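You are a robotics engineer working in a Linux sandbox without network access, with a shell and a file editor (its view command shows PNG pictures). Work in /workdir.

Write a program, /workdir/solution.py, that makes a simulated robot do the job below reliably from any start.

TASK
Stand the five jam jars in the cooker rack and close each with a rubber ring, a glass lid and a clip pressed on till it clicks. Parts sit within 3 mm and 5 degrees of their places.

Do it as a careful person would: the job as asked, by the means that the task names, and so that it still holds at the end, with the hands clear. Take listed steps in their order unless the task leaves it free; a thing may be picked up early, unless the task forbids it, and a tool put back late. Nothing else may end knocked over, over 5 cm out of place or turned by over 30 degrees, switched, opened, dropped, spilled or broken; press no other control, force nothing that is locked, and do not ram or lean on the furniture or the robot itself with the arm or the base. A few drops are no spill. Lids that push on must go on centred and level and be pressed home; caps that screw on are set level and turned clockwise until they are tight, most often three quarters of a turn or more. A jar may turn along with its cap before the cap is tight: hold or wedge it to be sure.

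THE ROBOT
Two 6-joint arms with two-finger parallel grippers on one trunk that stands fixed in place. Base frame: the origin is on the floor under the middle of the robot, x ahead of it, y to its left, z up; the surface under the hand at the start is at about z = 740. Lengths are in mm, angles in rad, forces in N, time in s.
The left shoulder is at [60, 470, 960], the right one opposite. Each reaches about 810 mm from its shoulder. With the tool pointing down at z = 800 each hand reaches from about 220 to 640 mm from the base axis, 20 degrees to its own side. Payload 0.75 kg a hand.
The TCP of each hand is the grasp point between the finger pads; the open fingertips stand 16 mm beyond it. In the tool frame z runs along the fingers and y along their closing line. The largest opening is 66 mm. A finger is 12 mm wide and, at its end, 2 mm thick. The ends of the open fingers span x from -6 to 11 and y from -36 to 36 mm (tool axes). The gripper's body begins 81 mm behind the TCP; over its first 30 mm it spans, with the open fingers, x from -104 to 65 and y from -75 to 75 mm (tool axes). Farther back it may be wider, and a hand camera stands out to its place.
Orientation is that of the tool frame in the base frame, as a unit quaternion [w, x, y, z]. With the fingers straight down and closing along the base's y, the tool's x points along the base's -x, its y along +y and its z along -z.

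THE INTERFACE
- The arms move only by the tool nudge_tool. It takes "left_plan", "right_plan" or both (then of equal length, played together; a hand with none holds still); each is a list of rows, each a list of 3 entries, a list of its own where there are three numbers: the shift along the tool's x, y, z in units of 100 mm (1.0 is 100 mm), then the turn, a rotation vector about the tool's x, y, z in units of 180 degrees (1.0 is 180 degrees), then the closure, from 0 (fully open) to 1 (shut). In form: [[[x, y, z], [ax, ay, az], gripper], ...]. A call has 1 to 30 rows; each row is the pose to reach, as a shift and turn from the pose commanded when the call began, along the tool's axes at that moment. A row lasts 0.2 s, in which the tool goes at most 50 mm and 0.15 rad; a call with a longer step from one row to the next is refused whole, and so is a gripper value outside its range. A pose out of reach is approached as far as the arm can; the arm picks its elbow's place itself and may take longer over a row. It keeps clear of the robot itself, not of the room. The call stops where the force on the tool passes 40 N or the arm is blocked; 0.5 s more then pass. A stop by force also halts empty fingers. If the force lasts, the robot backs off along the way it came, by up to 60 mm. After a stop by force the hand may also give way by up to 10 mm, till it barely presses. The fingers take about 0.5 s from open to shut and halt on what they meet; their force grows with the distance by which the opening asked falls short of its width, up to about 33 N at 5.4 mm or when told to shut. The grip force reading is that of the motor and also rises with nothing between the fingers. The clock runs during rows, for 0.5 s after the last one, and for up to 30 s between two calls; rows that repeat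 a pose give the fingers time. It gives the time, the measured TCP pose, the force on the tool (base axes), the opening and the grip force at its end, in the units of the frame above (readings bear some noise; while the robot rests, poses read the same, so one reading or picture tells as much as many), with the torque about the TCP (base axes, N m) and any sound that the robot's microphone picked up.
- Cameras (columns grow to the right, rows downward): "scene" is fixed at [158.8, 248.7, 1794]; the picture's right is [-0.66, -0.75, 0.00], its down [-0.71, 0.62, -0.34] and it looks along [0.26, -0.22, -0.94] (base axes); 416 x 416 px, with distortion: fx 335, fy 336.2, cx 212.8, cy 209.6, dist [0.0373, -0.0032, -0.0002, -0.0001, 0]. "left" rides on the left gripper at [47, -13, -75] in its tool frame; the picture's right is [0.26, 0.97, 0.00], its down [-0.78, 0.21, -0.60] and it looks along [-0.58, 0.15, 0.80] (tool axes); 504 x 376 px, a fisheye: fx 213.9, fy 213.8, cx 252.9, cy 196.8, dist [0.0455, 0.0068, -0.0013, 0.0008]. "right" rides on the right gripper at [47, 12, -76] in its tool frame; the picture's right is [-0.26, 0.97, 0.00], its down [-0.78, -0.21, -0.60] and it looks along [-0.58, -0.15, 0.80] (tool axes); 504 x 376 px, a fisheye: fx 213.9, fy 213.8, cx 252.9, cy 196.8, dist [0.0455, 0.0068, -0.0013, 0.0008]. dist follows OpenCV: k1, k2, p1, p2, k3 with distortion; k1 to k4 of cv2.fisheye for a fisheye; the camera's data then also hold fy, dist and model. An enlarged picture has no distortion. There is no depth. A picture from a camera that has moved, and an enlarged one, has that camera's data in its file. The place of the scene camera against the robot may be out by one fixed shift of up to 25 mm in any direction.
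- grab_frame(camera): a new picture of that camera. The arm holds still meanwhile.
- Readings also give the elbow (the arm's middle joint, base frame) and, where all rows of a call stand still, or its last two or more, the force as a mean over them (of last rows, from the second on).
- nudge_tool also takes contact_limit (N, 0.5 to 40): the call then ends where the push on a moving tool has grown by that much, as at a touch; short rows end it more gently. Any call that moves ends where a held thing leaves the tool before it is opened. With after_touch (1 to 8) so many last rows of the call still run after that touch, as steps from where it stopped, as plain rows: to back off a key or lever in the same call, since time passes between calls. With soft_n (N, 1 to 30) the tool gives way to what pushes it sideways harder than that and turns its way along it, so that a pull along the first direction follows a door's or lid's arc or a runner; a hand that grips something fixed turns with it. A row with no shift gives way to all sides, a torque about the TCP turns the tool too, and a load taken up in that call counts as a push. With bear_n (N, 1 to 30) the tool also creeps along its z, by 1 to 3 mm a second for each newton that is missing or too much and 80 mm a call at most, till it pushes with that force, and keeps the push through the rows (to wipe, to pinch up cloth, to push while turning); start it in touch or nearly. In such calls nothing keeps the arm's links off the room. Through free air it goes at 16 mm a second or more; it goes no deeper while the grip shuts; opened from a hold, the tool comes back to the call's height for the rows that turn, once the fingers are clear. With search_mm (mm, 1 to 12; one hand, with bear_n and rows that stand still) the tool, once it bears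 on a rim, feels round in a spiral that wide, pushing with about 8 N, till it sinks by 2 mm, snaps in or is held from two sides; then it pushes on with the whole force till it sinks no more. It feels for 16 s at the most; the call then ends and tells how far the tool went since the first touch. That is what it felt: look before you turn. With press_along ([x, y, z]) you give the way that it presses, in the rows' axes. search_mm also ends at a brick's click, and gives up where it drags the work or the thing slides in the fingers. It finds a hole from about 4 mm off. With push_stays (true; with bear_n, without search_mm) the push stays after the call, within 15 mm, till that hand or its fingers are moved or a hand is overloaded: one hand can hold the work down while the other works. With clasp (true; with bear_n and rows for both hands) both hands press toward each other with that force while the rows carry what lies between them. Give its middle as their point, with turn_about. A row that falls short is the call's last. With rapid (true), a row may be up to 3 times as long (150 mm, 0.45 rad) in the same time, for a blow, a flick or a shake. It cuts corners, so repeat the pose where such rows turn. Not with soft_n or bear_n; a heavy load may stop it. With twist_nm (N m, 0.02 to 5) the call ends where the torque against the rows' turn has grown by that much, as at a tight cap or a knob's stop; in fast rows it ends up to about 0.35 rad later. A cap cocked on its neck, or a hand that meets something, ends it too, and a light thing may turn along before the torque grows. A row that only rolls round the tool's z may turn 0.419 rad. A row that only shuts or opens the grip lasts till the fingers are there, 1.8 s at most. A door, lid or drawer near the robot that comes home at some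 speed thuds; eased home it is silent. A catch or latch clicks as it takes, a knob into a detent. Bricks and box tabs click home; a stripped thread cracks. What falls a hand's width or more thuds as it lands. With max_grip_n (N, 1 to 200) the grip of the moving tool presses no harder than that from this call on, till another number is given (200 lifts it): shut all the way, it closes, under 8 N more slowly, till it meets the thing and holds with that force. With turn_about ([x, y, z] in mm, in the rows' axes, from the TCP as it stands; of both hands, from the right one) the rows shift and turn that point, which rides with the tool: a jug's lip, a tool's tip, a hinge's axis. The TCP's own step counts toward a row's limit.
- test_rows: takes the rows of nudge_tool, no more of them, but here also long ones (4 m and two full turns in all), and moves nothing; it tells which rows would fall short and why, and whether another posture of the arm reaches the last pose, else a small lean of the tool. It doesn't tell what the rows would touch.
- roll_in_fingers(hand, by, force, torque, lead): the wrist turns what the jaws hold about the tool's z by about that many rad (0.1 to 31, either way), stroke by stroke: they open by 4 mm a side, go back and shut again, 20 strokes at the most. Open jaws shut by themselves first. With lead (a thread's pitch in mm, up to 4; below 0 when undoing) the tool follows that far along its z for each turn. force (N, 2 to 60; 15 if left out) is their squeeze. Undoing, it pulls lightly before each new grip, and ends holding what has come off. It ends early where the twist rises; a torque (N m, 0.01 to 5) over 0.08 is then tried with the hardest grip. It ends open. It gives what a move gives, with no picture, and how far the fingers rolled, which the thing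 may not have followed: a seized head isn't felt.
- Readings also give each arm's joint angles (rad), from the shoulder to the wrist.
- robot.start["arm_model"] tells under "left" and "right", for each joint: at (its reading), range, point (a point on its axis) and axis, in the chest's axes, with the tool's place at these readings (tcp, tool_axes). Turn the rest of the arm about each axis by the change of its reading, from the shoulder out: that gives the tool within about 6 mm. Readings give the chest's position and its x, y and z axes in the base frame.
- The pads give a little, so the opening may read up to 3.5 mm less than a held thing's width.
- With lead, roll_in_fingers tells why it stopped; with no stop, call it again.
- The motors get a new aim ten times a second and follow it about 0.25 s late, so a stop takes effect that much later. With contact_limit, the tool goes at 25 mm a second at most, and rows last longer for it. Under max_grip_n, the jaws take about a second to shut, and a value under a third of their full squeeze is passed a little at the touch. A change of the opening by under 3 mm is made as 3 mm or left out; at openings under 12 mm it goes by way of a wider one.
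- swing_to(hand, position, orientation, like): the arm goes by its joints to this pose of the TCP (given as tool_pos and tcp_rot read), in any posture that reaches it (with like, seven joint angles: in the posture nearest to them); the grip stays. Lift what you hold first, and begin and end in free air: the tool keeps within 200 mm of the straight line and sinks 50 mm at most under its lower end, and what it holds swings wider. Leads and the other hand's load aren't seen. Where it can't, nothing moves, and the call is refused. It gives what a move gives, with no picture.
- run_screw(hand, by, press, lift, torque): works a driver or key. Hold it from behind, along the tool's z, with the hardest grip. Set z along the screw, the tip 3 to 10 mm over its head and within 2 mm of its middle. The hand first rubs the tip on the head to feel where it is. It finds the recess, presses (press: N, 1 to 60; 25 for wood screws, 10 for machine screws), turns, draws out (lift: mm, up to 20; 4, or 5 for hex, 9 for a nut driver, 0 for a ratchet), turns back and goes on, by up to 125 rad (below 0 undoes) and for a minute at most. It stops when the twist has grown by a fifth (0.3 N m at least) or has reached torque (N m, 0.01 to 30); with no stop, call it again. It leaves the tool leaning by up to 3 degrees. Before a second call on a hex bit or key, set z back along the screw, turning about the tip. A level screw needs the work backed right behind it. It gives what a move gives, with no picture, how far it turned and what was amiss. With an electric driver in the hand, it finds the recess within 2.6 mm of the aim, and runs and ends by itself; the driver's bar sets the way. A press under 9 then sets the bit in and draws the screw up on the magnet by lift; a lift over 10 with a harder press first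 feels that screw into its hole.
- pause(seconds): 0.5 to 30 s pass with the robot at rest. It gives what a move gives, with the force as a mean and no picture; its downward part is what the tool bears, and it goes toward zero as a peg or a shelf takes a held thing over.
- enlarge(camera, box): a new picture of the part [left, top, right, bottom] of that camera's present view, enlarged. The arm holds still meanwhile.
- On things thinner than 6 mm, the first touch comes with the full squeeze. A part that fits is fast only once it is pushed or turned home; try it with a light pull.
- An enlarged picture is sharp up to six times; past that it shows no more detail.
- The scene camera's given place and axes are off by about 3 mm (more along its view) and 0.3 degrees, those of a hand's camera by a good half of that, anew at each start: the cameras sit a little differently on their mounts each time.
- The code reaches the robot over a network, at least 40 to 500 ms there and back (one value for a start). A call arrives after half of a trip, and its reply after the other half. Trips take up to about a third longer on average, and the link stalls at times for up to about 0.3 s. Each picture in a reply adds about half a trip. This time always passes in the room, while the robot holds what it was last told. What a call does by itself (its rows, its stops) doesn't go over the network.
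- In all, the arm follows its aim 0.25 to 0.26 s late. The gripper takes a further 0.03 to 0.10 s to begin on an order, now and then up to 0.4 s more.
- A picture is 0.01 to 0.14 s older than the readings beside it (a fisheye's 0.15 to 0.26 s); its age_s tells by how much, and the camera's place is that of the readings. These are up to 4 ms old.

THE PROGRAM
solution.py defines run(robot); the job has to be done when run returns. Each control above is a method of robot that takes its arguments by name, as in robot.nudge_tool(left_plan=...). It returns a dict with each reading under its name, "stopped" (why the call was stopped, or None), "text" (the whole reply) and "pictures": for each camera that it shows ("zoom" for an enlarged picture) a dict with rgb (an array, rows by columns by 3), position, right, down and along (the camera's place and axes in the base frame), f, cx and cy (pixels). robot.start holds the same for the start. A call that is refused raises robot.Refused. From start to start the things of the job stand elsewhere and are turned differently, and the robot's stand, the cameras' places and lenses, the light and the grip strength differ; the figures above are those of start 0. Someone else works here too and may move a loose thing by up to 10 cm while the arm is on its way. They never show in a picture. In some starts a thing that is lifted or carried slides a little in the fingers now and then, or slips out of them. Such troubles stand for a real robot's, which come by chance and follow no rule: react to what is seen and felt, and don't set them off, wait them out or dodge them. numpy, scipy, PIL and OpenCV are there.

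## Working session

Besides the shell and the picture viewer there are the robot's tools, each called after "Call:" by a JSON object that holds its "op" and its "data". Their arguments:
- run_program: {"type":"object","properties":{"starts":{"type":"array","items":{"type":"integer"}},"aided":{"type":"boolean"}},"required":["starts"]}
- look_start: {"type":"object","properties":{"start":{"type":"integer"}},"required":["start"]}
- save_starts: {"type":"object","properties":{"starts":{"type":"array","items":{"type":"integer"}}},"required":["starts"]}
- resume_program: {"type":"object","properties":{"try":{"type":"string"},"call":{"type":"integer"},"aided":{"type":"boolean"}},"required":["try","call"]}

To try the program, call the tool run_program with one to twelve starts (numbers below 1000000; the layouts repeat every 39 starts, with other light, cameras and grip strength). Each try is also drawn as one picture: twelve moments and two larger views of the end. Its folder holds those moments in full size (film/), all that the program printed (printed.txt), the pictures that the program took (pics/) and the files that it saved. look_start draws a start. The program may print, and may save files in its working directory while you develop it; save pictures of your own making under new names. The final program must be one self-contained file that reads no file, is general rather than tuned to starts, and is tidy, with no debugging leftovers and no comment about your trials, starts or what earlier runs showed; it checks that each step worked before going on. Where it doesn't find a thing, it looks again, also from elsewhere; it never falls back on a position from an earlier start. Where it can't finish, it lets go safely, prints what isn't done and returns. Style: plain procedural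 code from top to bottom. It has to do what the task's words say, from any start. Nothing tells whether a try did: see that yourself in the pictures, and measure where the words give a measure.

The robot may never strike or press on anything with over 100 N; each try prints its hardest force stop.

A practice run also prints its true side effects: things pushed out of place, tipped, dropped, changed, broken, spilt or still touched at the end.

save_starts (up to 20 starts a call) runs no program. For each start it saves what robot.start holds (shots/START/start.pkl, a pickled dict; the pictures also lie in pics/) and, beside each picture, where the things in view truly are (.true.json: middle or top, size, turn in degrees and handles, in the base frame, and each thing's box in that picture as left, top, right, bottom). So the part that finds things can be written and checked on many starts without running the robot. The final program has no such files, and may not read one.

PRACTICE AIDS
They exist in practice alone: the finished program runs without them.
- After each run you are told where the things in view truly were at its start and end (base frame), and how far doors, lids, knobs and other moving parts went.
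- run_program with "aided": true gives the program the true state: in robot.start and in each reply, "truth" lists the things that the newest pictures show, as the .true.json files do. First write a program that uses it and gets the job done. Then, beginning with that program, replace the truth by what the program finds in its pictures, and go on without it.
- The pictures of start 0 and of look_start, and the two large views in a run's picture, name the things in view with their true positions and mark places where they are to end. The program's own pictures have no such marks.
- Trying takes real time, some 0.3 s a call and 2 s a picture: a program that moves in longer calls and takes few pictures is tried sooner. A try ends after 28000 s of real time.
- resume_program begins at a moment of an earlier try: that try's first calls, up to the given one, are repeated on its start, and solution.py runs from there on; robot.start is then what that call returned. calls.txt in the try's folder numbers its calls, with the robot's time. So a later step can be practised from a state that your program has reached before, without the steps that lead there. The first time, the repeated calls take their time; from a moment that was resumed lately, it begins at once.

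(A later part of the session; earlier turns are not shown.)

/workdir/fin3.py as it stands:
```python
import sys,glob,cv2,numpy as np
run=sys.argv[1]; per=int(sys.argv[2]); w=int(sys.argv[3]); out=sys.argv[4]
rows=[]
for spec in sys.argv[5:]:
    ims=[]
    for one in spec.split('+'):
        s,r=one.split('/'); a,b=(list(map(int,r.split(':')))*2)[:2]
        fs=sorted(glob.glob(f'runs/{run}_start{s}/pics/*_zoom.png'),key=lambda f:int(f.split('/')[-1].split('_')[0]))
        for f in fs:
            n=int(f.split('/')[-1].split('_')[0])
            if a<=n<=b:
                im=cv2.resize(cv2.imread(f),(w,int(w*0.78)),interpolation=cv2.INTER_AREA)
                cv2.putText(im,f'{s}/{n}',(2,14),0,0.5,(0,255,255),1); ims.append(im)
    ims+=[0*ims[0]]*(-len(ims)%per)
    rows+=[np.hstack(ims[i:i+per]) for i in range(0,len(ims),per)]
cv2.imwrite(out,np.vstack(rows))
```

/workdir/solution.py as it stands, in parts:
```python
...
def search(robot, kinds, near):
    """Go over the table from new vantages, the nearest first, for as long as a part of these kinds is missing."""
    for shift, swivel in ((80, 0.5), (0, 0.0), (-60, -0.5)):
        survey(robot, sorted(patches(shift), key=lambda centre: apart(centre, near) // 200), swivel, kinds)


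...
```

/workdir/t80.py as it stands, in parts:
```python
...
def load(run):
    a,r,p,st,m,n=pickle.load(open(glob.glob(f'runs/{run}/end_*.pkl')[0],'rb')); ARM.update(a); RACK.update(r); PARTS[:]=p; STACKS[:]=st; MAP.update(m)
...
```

View /workdir/v/a.png

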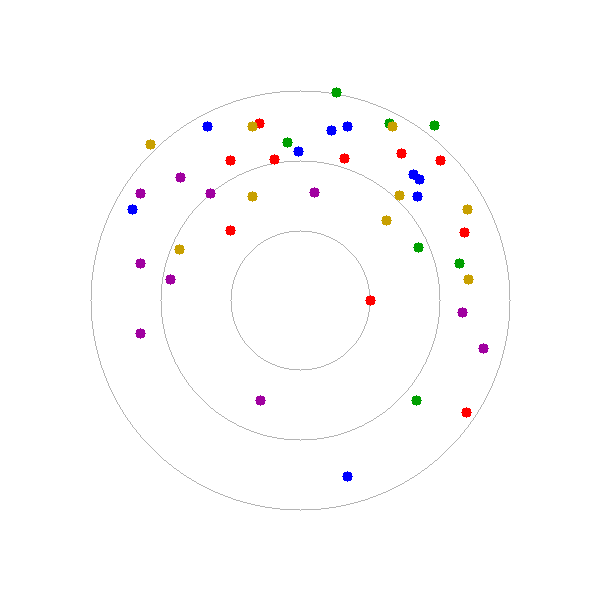

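```bash
cd /workdir && ls *.md notes* 2>/dev/null; ls v | head -50; ls runs | head -12; python3 fin3.py 062 3 600 v/a.png 30/756+32/804+29/673+38/642+32/741+33/635
```

```text
a.png
b.png
card.png
clip.png
finger.png
grid.png
h1.png
h2.png
h3.png
jar.png
l0.png
lidring.png
parts.png
s0.png
002_start1
003_start6
004_start6
005_start6
006_start6
007_start2
008_start3
008_start6
009_start6
010_start6
011_start0
011_start1
```

View /workdir/v/a.png

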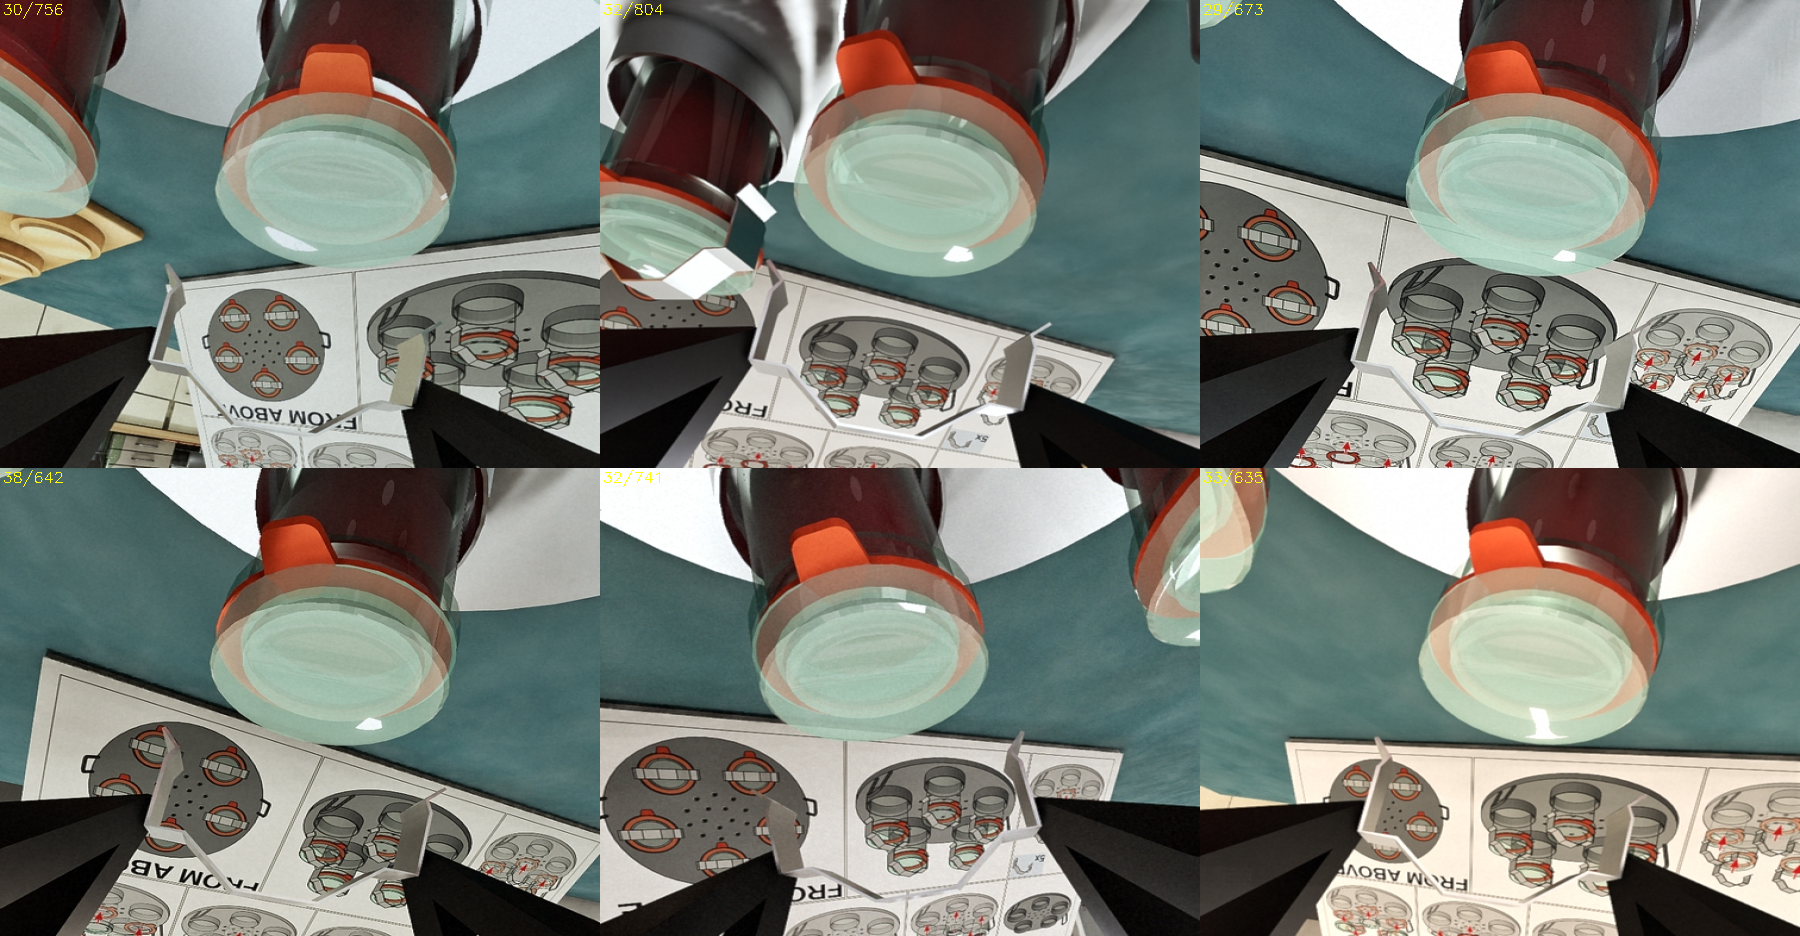

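```bash
cd /workdir && cat > fin5.py <<'E'
import glob,re,sys,numpy as np
acc={k:[] for k in ('ring','lid','clip')}
for d in sorted(sum([glob.glob(f'runs/{r}_start*') for r in sys.argv[1:]],[])):
    try: T=open(d+'/out.txt').read()
    except Exception: continue
    M={k:[] for k in ('jar','ring','lid','clip')}
    for m in re.finditer(r'MOVE (\w+) (\w+) .*?-> \[([^\]]*)\] seat',T):
        M[m[1]].append(np.array(m[3].split(),float)[:2])
    if not M['jar']: continue
    S=np.array(M['jar'])
    for k in acc:
        for p in M[k]:
            i=np.hypot(*(S-p).T).argmin()
            if np.hypot(*(S[i]-p))<10: acc[k].append(p-S[i])
for k,v in acc.items():
    v=np.array(v); r=np.hypot(*v.T); print('before',k,len(v),v.mean(0).round(2),v.std(0).round(2),np.percentile(r,[25,50,75,90]).round(1))
E
python3 fin5.py 057 058 060; cat src/dev.py | head -80; grep -n "def lower" -A48 src/f_job.py | head -90; grep -n "def follow(" -A42 src/a_core.py
```

```text
before ring 192 [ 0.95 -0.71] [1.01 1.06] [1.  1.7 2.3 2.7]
before lid 177 [1.27 0.01] [1.16 1.25] [1.4 2.1 2.6 3. ]
before clip 140 [ 4.34 -2.06] [3.65 4.89] [6.8 7.8 8.7 9.2]


# ---- development only
import pickle, sys, time, traceback
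np.set_printoptions(precision=1, suppress=True, linewidth=220)
LOG=[]; OUT=open('out.txt','w'); NCALL=[0]; CAP=[2200]
def say(*a):
    print(f'[{NCALL[0]}]',*[round(float(x),2) if isinstance(x,(float,np.floating)) else x for x in a],file=OUT); OUT.flush()
class Spy:
    def __init__(s,r): s.r=r; s.start=r.start; s.Refused=r.Refused; s.truth=r.start.get('truth')
    def __getattr__(s,n):
        f=getattr(s.r,n)
        def g(**kw):
            if NCALL[0]>CAP[0]: raise RuntimeError('cap')
            rep=f(**kw); NCALL[0]+=1
            if 'left_tool_pos' in rep and n!='enlarge': LOG.append(dict(n=n,call=NCALL[0],hands=[h for h in SIDE if h+'_plan' in kw or kw.get('hand')==h],rep={k:v for k,v in rep.items() if k not in ('pictures','truth','text')}))
            if 'truth' in rep: s.truth=rep['truth']
            if rep.get('stopped'): say('STOP',rep['stopped'][:200])
            for l in rep['text'].split('\n'):
                if any(w in l for w in ('sound','click','thud','heard','short','reach','slid')) and l!='heard: snap': say('TEXT',l[:200])
            return rep
        return g
_send=send
def send(robot,hand,poses,closures=None,**o):
    n=len(LOG); r=_send(robot,hand,poses,closures,**o); LOG[-1]['cmd']=[joints_for(hand,p,ARM[hand]['q']) for p in poses]; LOG[-1]['hand']=hand; LOG[-1]['q']=ARM[hand]['q']; LOG[-1]['tag']=TAG[0]; return r
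def keep(name='state'):
    A={h:dict(a,views=[]) for h,a in ARM.items()}
    pickle.dump((A,RACK,PARTS,STACKS,MAP,NCALL[0]),open(f'{name}_{NCALL[0]}.pkl','wb')); say('kept',name)
def restore(robot,path):
    a,r,p,st,m,n=pickle.load(open(path,'rb')); ARM.update(a); [x.setdefault('balance',np.ones(3)) for x in ARM.values()]; RACK.update(r); NCALL[0]=n; PARTS[:]=p; STACKS[:]=st; MAP.update(m); [s.update(reopened=s.get("reopened") if isinstance(s.get("reopened"),list) else []) for s in STACKS]; MAP["stands"]=m.get("stands") or [q["pose"][0] for q in p if q["pose"][0][2]>750 and q["pose"][0][2]<770]; [(q.setdefault('misfits',0),q.setdefault('seated',False)) for q in PARTS]
VIEWS=[]
_look=look
def look(robot,hand,points,margin=8):
    v=_look(robot,hand,points,margin); v['call']=NCALL[0]; v['tag']=TAG[0]; v['mount']=ARM[hand]['mount']; v['gap']=ARM[hand]['gap']; v['rack']=dict(RACK); v['tool']=tool_of(v,hand); VIEWS.append(v); return v
TAG=['']
def truth(robot,name): return [t for t in robot.start['truth'] if t['name']==name]
job=run
def run(robot):
    robot=Spy(robot); t0=time.time()
    try: main(robot)
    except Exception: say(traceback.format_exc()); print('EXC')
    keep('end'); say('real',time.time()-t0,'cpu',time.process_time())
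    say('DONE',[s['done'] for s in STACKS]); [v.update(fingers=v['fingers'].astype(np.uint8)) for v in VIEWS]; pickle.dump(VIEWS,open('views.pkl','wb')); pickle.dump(LOG,open('log.pkl','wb'))
def note(view,what,kind,pose,quality,expected):
    view.setdefault('fits',[]).append((kind,pose)); view.setdefault('notes',[]).append((what,kind,pose,quality,expected)); say(' ',what,kind,round(quality,2),pose[0]-expected[0],'deg',np.degrees(turn_vector(pose[1]@expected[1].T)))
def resume(robot,run):
    import glob
    f=sorted(glob.glob(f'/workdir/runs/{run}/state_*.pkl'),key=lambda f:int(f.split('_')[-1][:-4]))
    for p in f:
        a=pickle.load(open(p,'rb'))[0]
        if all(np.linalg.norm(a[h]['read'][0]-robot.start[h+'_tool_pos'])<4 for h in SIDE): restore(robot,p); return say('resumed',p)
    raise RuntimeError('no state')
267:def follow(robot, hand, goals, step=35.0, touching=False):
268-    """Go through true poses on straight lines, leading each joint by its sag and friction."""
269-    arm = ARM[hand]
270-    before, first, poses = arm["read"], arm["q"], []
271-    q = first
272-    for goal in goals:
273-        goal = tool_at(hand, joints_to_reach(hand, goal, q))
274-        count = 1 + int(max(np.linalg.norm(goal[0] - before[0]) / step, np.linalg.norm(turn_vector(goal[1] @ before[1].T)) / 0.11))
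275-        for k in range(count):
276-            q, q_before = joints_for(hand, blend(before, goal, (k + 1) / count), q), q
277-            way = np.clip((q - q_before) * count / 0.0015, -1, 1)
278-            aimed = q + lag_for(hand, q, way)
279-            poses.append(tool_at(hand, aimed))
280-        before = goal
281-    waist_at_rest = tool_at(hand, q + lag_for(hand, q, way * [0, 1, 1, 1, 1, 1]))
282-    reply = send(robot, hand, poses + [poses[-1], waist_at_rest])
283-    arm["doubt"] += np.diag([1, 0.05]) * (0.0004 + min(0.003, 0.015 * abs(q - first).max())) ** 2
284-    if not (reply["stopped"] or touching or "out of reach" in reply["text"]) and abs(arm["q"][4]) > 0.2 and arm["q"][2] > 0.42:
285-        learn_lag(hand, aimed, way)
286-    return not reply["stopped"] and np.linalg.norm(arm["read"][0] - goal[0]) < 40
287-
288-
289-def by_wrist(hand, goal, point):
290-    """The goal, tilted a little about a point of the tool so that the wrist need only rise or sink."""
291-    target, lever = goal[0] + goal[1] @ point, goal[1] @ (point + HAND * UP)
292-    place, axes = true_pose(hand)
293-    wanted = target - place + HAND * axes[:, 2]
294-    wanted[2] = -np.sqrt(max(lever @ lever - wanted[:2] @ wanted[:2], 1))
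295-    tilt = np.cross(lever, wanted) / (lever @ lever)
296-    axes = turn(tilt * min(1, 0.02 / (np.linalg.norm(tilt) + 1e-9))) @ goal[1]
297-    return target - axes @ point, axes
298-
299-
300-def lower(robot, hand, goal, entry, point):
301-    """Come straight down to a pose, with a point of the tool in line from entry mm above it; False if held up or out of line."""
302-    def miss():
303-        return placed(true_pose(hand), point) - placed(goal, point)
304-
305-    free = follow(robot, hand, [raised(goal, entry + 20)], 8)
306-    for height in entry + np.array([10, 1, 0, -1, -2]):
307-        if not free or (height <= entry and (apart(miss(), 0 * UP) < 0.9 or miss()[2] < entry - 1.5)):
308-            break
309-        free = follow(robot, hand, [by_wrist(hand, raised(goal, min(height, miss()[2] - 0.7)), point)], 4)
```

```bash
cd /workdir && d=$(ls -d runs/060_start* | head -1); echo $d; grep -n "MOVE clip" $d/out.txt | tail -2; awk '/MOVE clip.*seat/{c++} c>=4' $d/out.txt | cut -c1-200 | head -50; grep -n "def send" -A40 src/a_core.py; grep -n "def press" -B2 -A22 src/f_job.py
```

```text
runs/060_start366
175:[782] MOVE clip left 8 17 5.76 [483.5 164.  740. ] -> [330. 180. 740.] relay
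179:[808] MOVE clip right -40 66 1.83 [330.3 179.1 740.9] -> [422.  -49.3 821.4] seat
[747] MOVE clip left -40 66 0.79 [469.8 438.6 741.4] -> [436.3  31.7 821.4] seat
[752]   sight clip 0.97 [ 0.7 -0.5  0.6] deg [0.  0.  0.7]
[758] grip clip 61.2 miss [-0.8  0.4 -1.1] F [-2.9  0.5  2.2] 61.2
[766]   held clip 0.82 [ 0.1  0.2 -0. ] deg [-0.1 -0.6  0.3]
[766]   under lid 0.88 [-0.3 -0.   0.5] deg [0. 0. 0.]
[774] down True miss [-0.   0.5  2.3] F [-0.7  4.   5.4] 61.2
[778] press 18 F [-2.4  2.9 17.4] moved [ 0.5 -1.  -1.1] 0.3 ['heard: snap']
[782]   left clip 0.85 [-0.3 -0.3  1. ] deg [-0.3 -1.4 -0.5]
[782] MOVE clip left 8 17 5.76 [483.5 164.  740. ] -> [330. 180. 740.] relay
[789]   sight clip 0.93 [0.4 0.5 1. ] deg [0.  0.  0.2]
[795] grip clip 1.1 miss [-0.1 -0.2 -0.3] F [-0.4  0.2  1.9] 1.1
[808]   sight clip 0.95 [ 0.3 -0.9  0.9] deg [ 0.   0.  -0.2]
[808] MOVE clip right -40 66 1.83 [330.3 179.1 740.9] -> [422.  -49.3 821.4] seat
[815]   sight clip 0.95 [0.4 0.2 1.1] deg [ 0.   0.  -0.1]
[822] grip clip 61.2 miss [-0.4 -0.5 -0. ] F [-1.7 -3.   2.9] 61.2
[830]   held clip 0.9 [0.6 0.2 0.1] deg [ 0.2 -0.6 -0.2]
[830]   under lid 0.89 [-0.5 -0.3  0.5] deg [0. 0. 0.]
[836] down True miss [0.5 0.3 2.6] F [-2.5 -1.8  4.6] 61.2
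[842] press 26 F [-1.9 -1.7 21.6] moved [-0.6  0.2 -1.7] 0.58 ['heard: snap']
[846]   left clip 0.87 [-0.5  0.5  0.8] deg [ 0.6 -0.4  1.1]
[849] kept end
[849] real 1443.79 cpu 126.92
[849] DONE [4, 4, 4, 4, 4]
245:def send(robot, hand, poses, closures=None, **options):
246-    """Play commanded poses, cut into rows that the robot accepts."""
247-    arm = ARM[hand]
248-    closures = closures or [arm["closure"]] * len(poses)
249-    steps, before = [], arm["sent"]
250-    for pose, closure in zip(poses, closures):
251-        count = 1 + int(max(np.linalg.norm(pose[0] - before[0]) / 48, np.linalg.norm(turn_vector(pose[1] @ before[1].T)) / 0.14))
252-        steps += [(blend(before, pose, (k + 1) / count), closure) for k in range(count)]
253-        before = pose
254-    for first in range(0, len(steps), 30):
255-        place, axes = arm["sent"]
256-        part = steps[first:first + 30]
257-        rows = [[(axes.T @ (p - place) / 100).tolist(), (turn_vector(axes.T @ a) / np.pi).tolist(), float(c)] for (p, a), c in part]
258-        reply = take_readings(robot.nudge_tool(**{hand + "_plan": rows}, **options))
259-        arm["sent"], arm["closure"] = part[-1]
260-        if "commanded pose is now the measured" in reply["text"]:
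261-            arm["sent"] = arm["read"]
262-        if reply["stopped"]:
263-            break
264-    return reply
265-
266-
267-def follow(robot, hand, goals, step=35.0, touching=False):
268-    """Go through true poses on straight lines, leading each joint by its sag and friction."""
269-    arm = ARM[hand]
270-    before, first, poses = arm["read"], arm["q"], []
271-    q = first
272-    for goal in goals:
273-        goal = tool_at(hand, joints_to_reach(hand, goal, q))
274-        count = 1 + int(max(np.linalg.norm(goal[0] - before[0]) / step, np.linalg.norm(turn_vector(goal[1] @ before[1].T)) / 0.11))
275-        for k in range(count):
276-            q, q_before = joints_for(hand, blend(before, goal, (k + 1) / count), q), q
277-            way = np.clip((q - q_before) * count / 0.0015, -1, 1)
278-            aimed = q + lag_for(hand, q, way)
279-            poses.append(tool_at(hand, aimed))
280-        before = goal
281-    waist_at_rest = tool_at(hand, q + lag_for(hand, q, way * [0, 1, 1, 1, 1, 1]))
282-    reply = send(robot, hand, poses + [poses[-1], waist_at_rest])
283-    arm["doubt"] += np.diag([1, 0.05]) * (0.0004 + min(0.003, 0.015 * abs(q - first).max())) ** 2
284-    if not (reply["stopped"] or touching or "out of reach" in reply["text"]) and abs(arm["q"][4]) > 0.2 and arm["q"][2] > 0.42:
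285-        learn_lag(hand, aimed, way)
134-
135-
136:def press(robot, hand, point):
137-    """Push straight down through a point of the tool, harder and harder till something snaps; then ease off."""
138-    arm = ARM[hand]
139-    heights = composed(tool_at(hand, arm["q"][:, None] + 1e-4 * np.eye(6, 7), arm["faults"]), (point, np.eye(3)))[0][:, 2]
140-    torques = (heights[6] - heights[:6]) / 0.1
141-    start = joints_for(hand, arm["sent"], arm["q"])
142-    p0 = true_pose(hand)  #dev
143-    for force in range(6, 48, 4):
144-        if has_snapped() or send(robot, hand, [tool_at(hand, start + force * torques / STIFFNESS)] * 3)["stopped"]:
145-            break
146-        if has_snapped() or force > 40: say("press", force, "F", arm["force"], "moved", placed(true_pose(hand), point) - placed(p0, point), np.degrees(angle_between(p0, true_pose(hand))), HEARD)  #dev
147-    ease_off(robot, hand)
148-    return has_snapped()
149-
150-
151-def come_over(robot, move, goal, height):
152-    """Carry the held part to this height over a pose of the tool; False if it is no longer in the fingers as it was taken."""
153-    hand = move["hand"]
154-    return is_gripping(move) and travel(robot, hand, raised(goal, height), joints_to_reach(hand, goal)) and is_gripping(move)
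155-
156-
157-def fit_on(robot, move, held):
158-    """Bring a held part down on its stack, and press a clip home; gives the part's pose there, or None.
```

```bash
cd /workdir && for s in 29 38; do cmp solution.py runs/062_start$s/solution.py && echo same; done; cp solution.py final_062.py; wc -c runs/062_start*/printed.txt | tail -1
python3 - <<'E'
import ast,re,glob,json,numpy as np
src=open('solution.py').read(); t=ast.parse(src)
names=[n.name for n in t.body if isinstance(n,ast.FunctionDef)]+[x.id for n in t.body if isinstance(n,ast.Assign) for tg in n.targets for x in ast.walk(tg) if isinstance(x,ast.Name)]
print('unused',[n for n in names if len(re.findall(r'\b'+n+r'\b',src))<2 and n!='run'])
print('dups',{n for n in names if names.count(n)>1})
print('imports',[l for l in src.split('\n') if re.match(r'\s*(import|from) ',l)])
print('prints',src.count('print('),'comments',[l.strip()[:40] for l in src.split('\n') if '#' in l and not l.startswith('# ---')])
docs=[ast.get_docstring(n) for n in ast.walk(t) if isinstance(n,ast.FunctionDef) and ast.get_docstring(n)]
print([d for d in docs if re.search(r'\b(trial|run|runs|start|starts|practice|debug|test)\b',d)])
for s in range(29,39):
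    fs=sorted(glob.glob(f'runs/062_start{s}/pics/*_zoom.json'),key=lambda f:int(f.split('/')[-1].split('_')[0]))
    far=[int(f.split('/')[-1].split('_')[0]) for f in fs if json.load(open(f))['position'][2]>985]
    print(s,[n for n in far if n>166])
E
```

```text
same
same
0 total
unused []
dups set()
imports ['import cv2', 'import numpy as np', 'from scipy.optimize import least_squares', 'from scipy.spatial.transform import Rotation']
prints 2 comments ['# A clip lying on its edge: x runs from ', '# How a dropped part may come to rest ov', '# How surely a part was seen; the fits o']
["How far each joint's command must lead it; way runs from -1 (back) over 0 (at rest) to 1.", "For each cell, how clearly an edge runs there and which way, as a vector at twice its normal's angle.", 'Holds on a wall that runs this way through a point; they serve to move a part, not to fit it.']
29 [453]
30 []
31 [243, 244, 247, 425, 428, 431, 436]
32 [260, 261, 267, 867, 868, 869, 872]
33 []
34 [491, 494]
35 [269, 270, 274, 291, 292, 295]
36 [479, 483, 486, 491]
37 []
38 [482, 487]
```

```bash
cd /workdir && python3 - <<'E'
import cv2,glob,numpy as np
ims=[]
for s in range(29,39):
    f=sorted(glob.glob(f'runs/062_start{s}/film/*.png'))[-1]; im=cv2.resize(cv2.imread(f),(376,376)); cv2.putText(im,str(s),(4,370),0,0.7,(0,255,255),2); ims.append(im)
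cv2.imwrite('v/a.png',np.vstack([np.hstack(ims[:5]),np.hstack(ims[5:])]))
E
```

```text
(no output)
```

View /workdir/v/a.png

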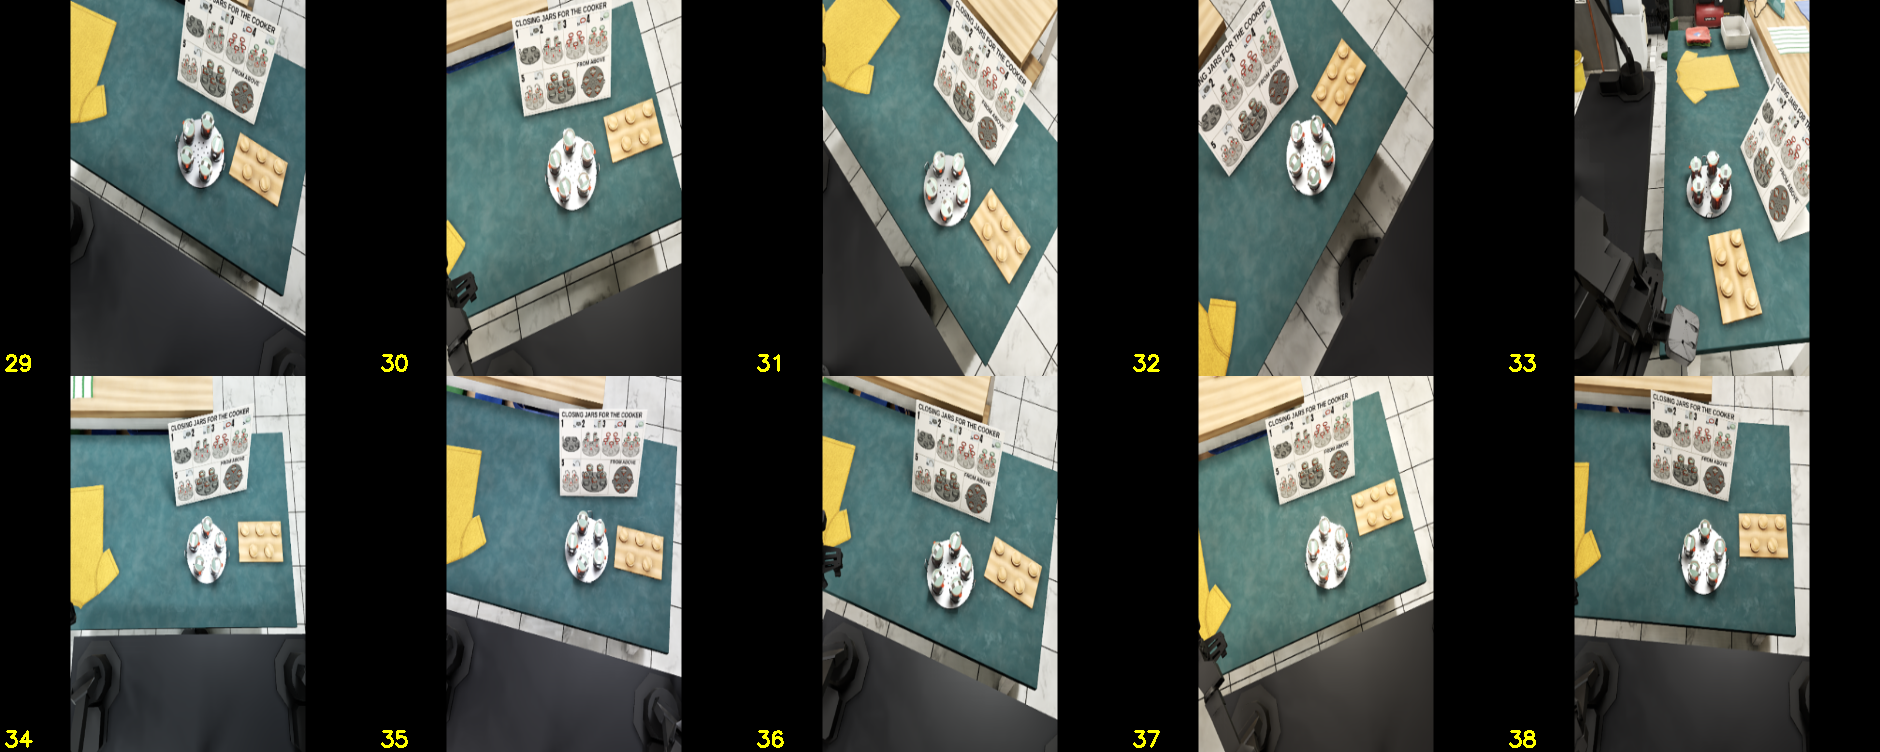

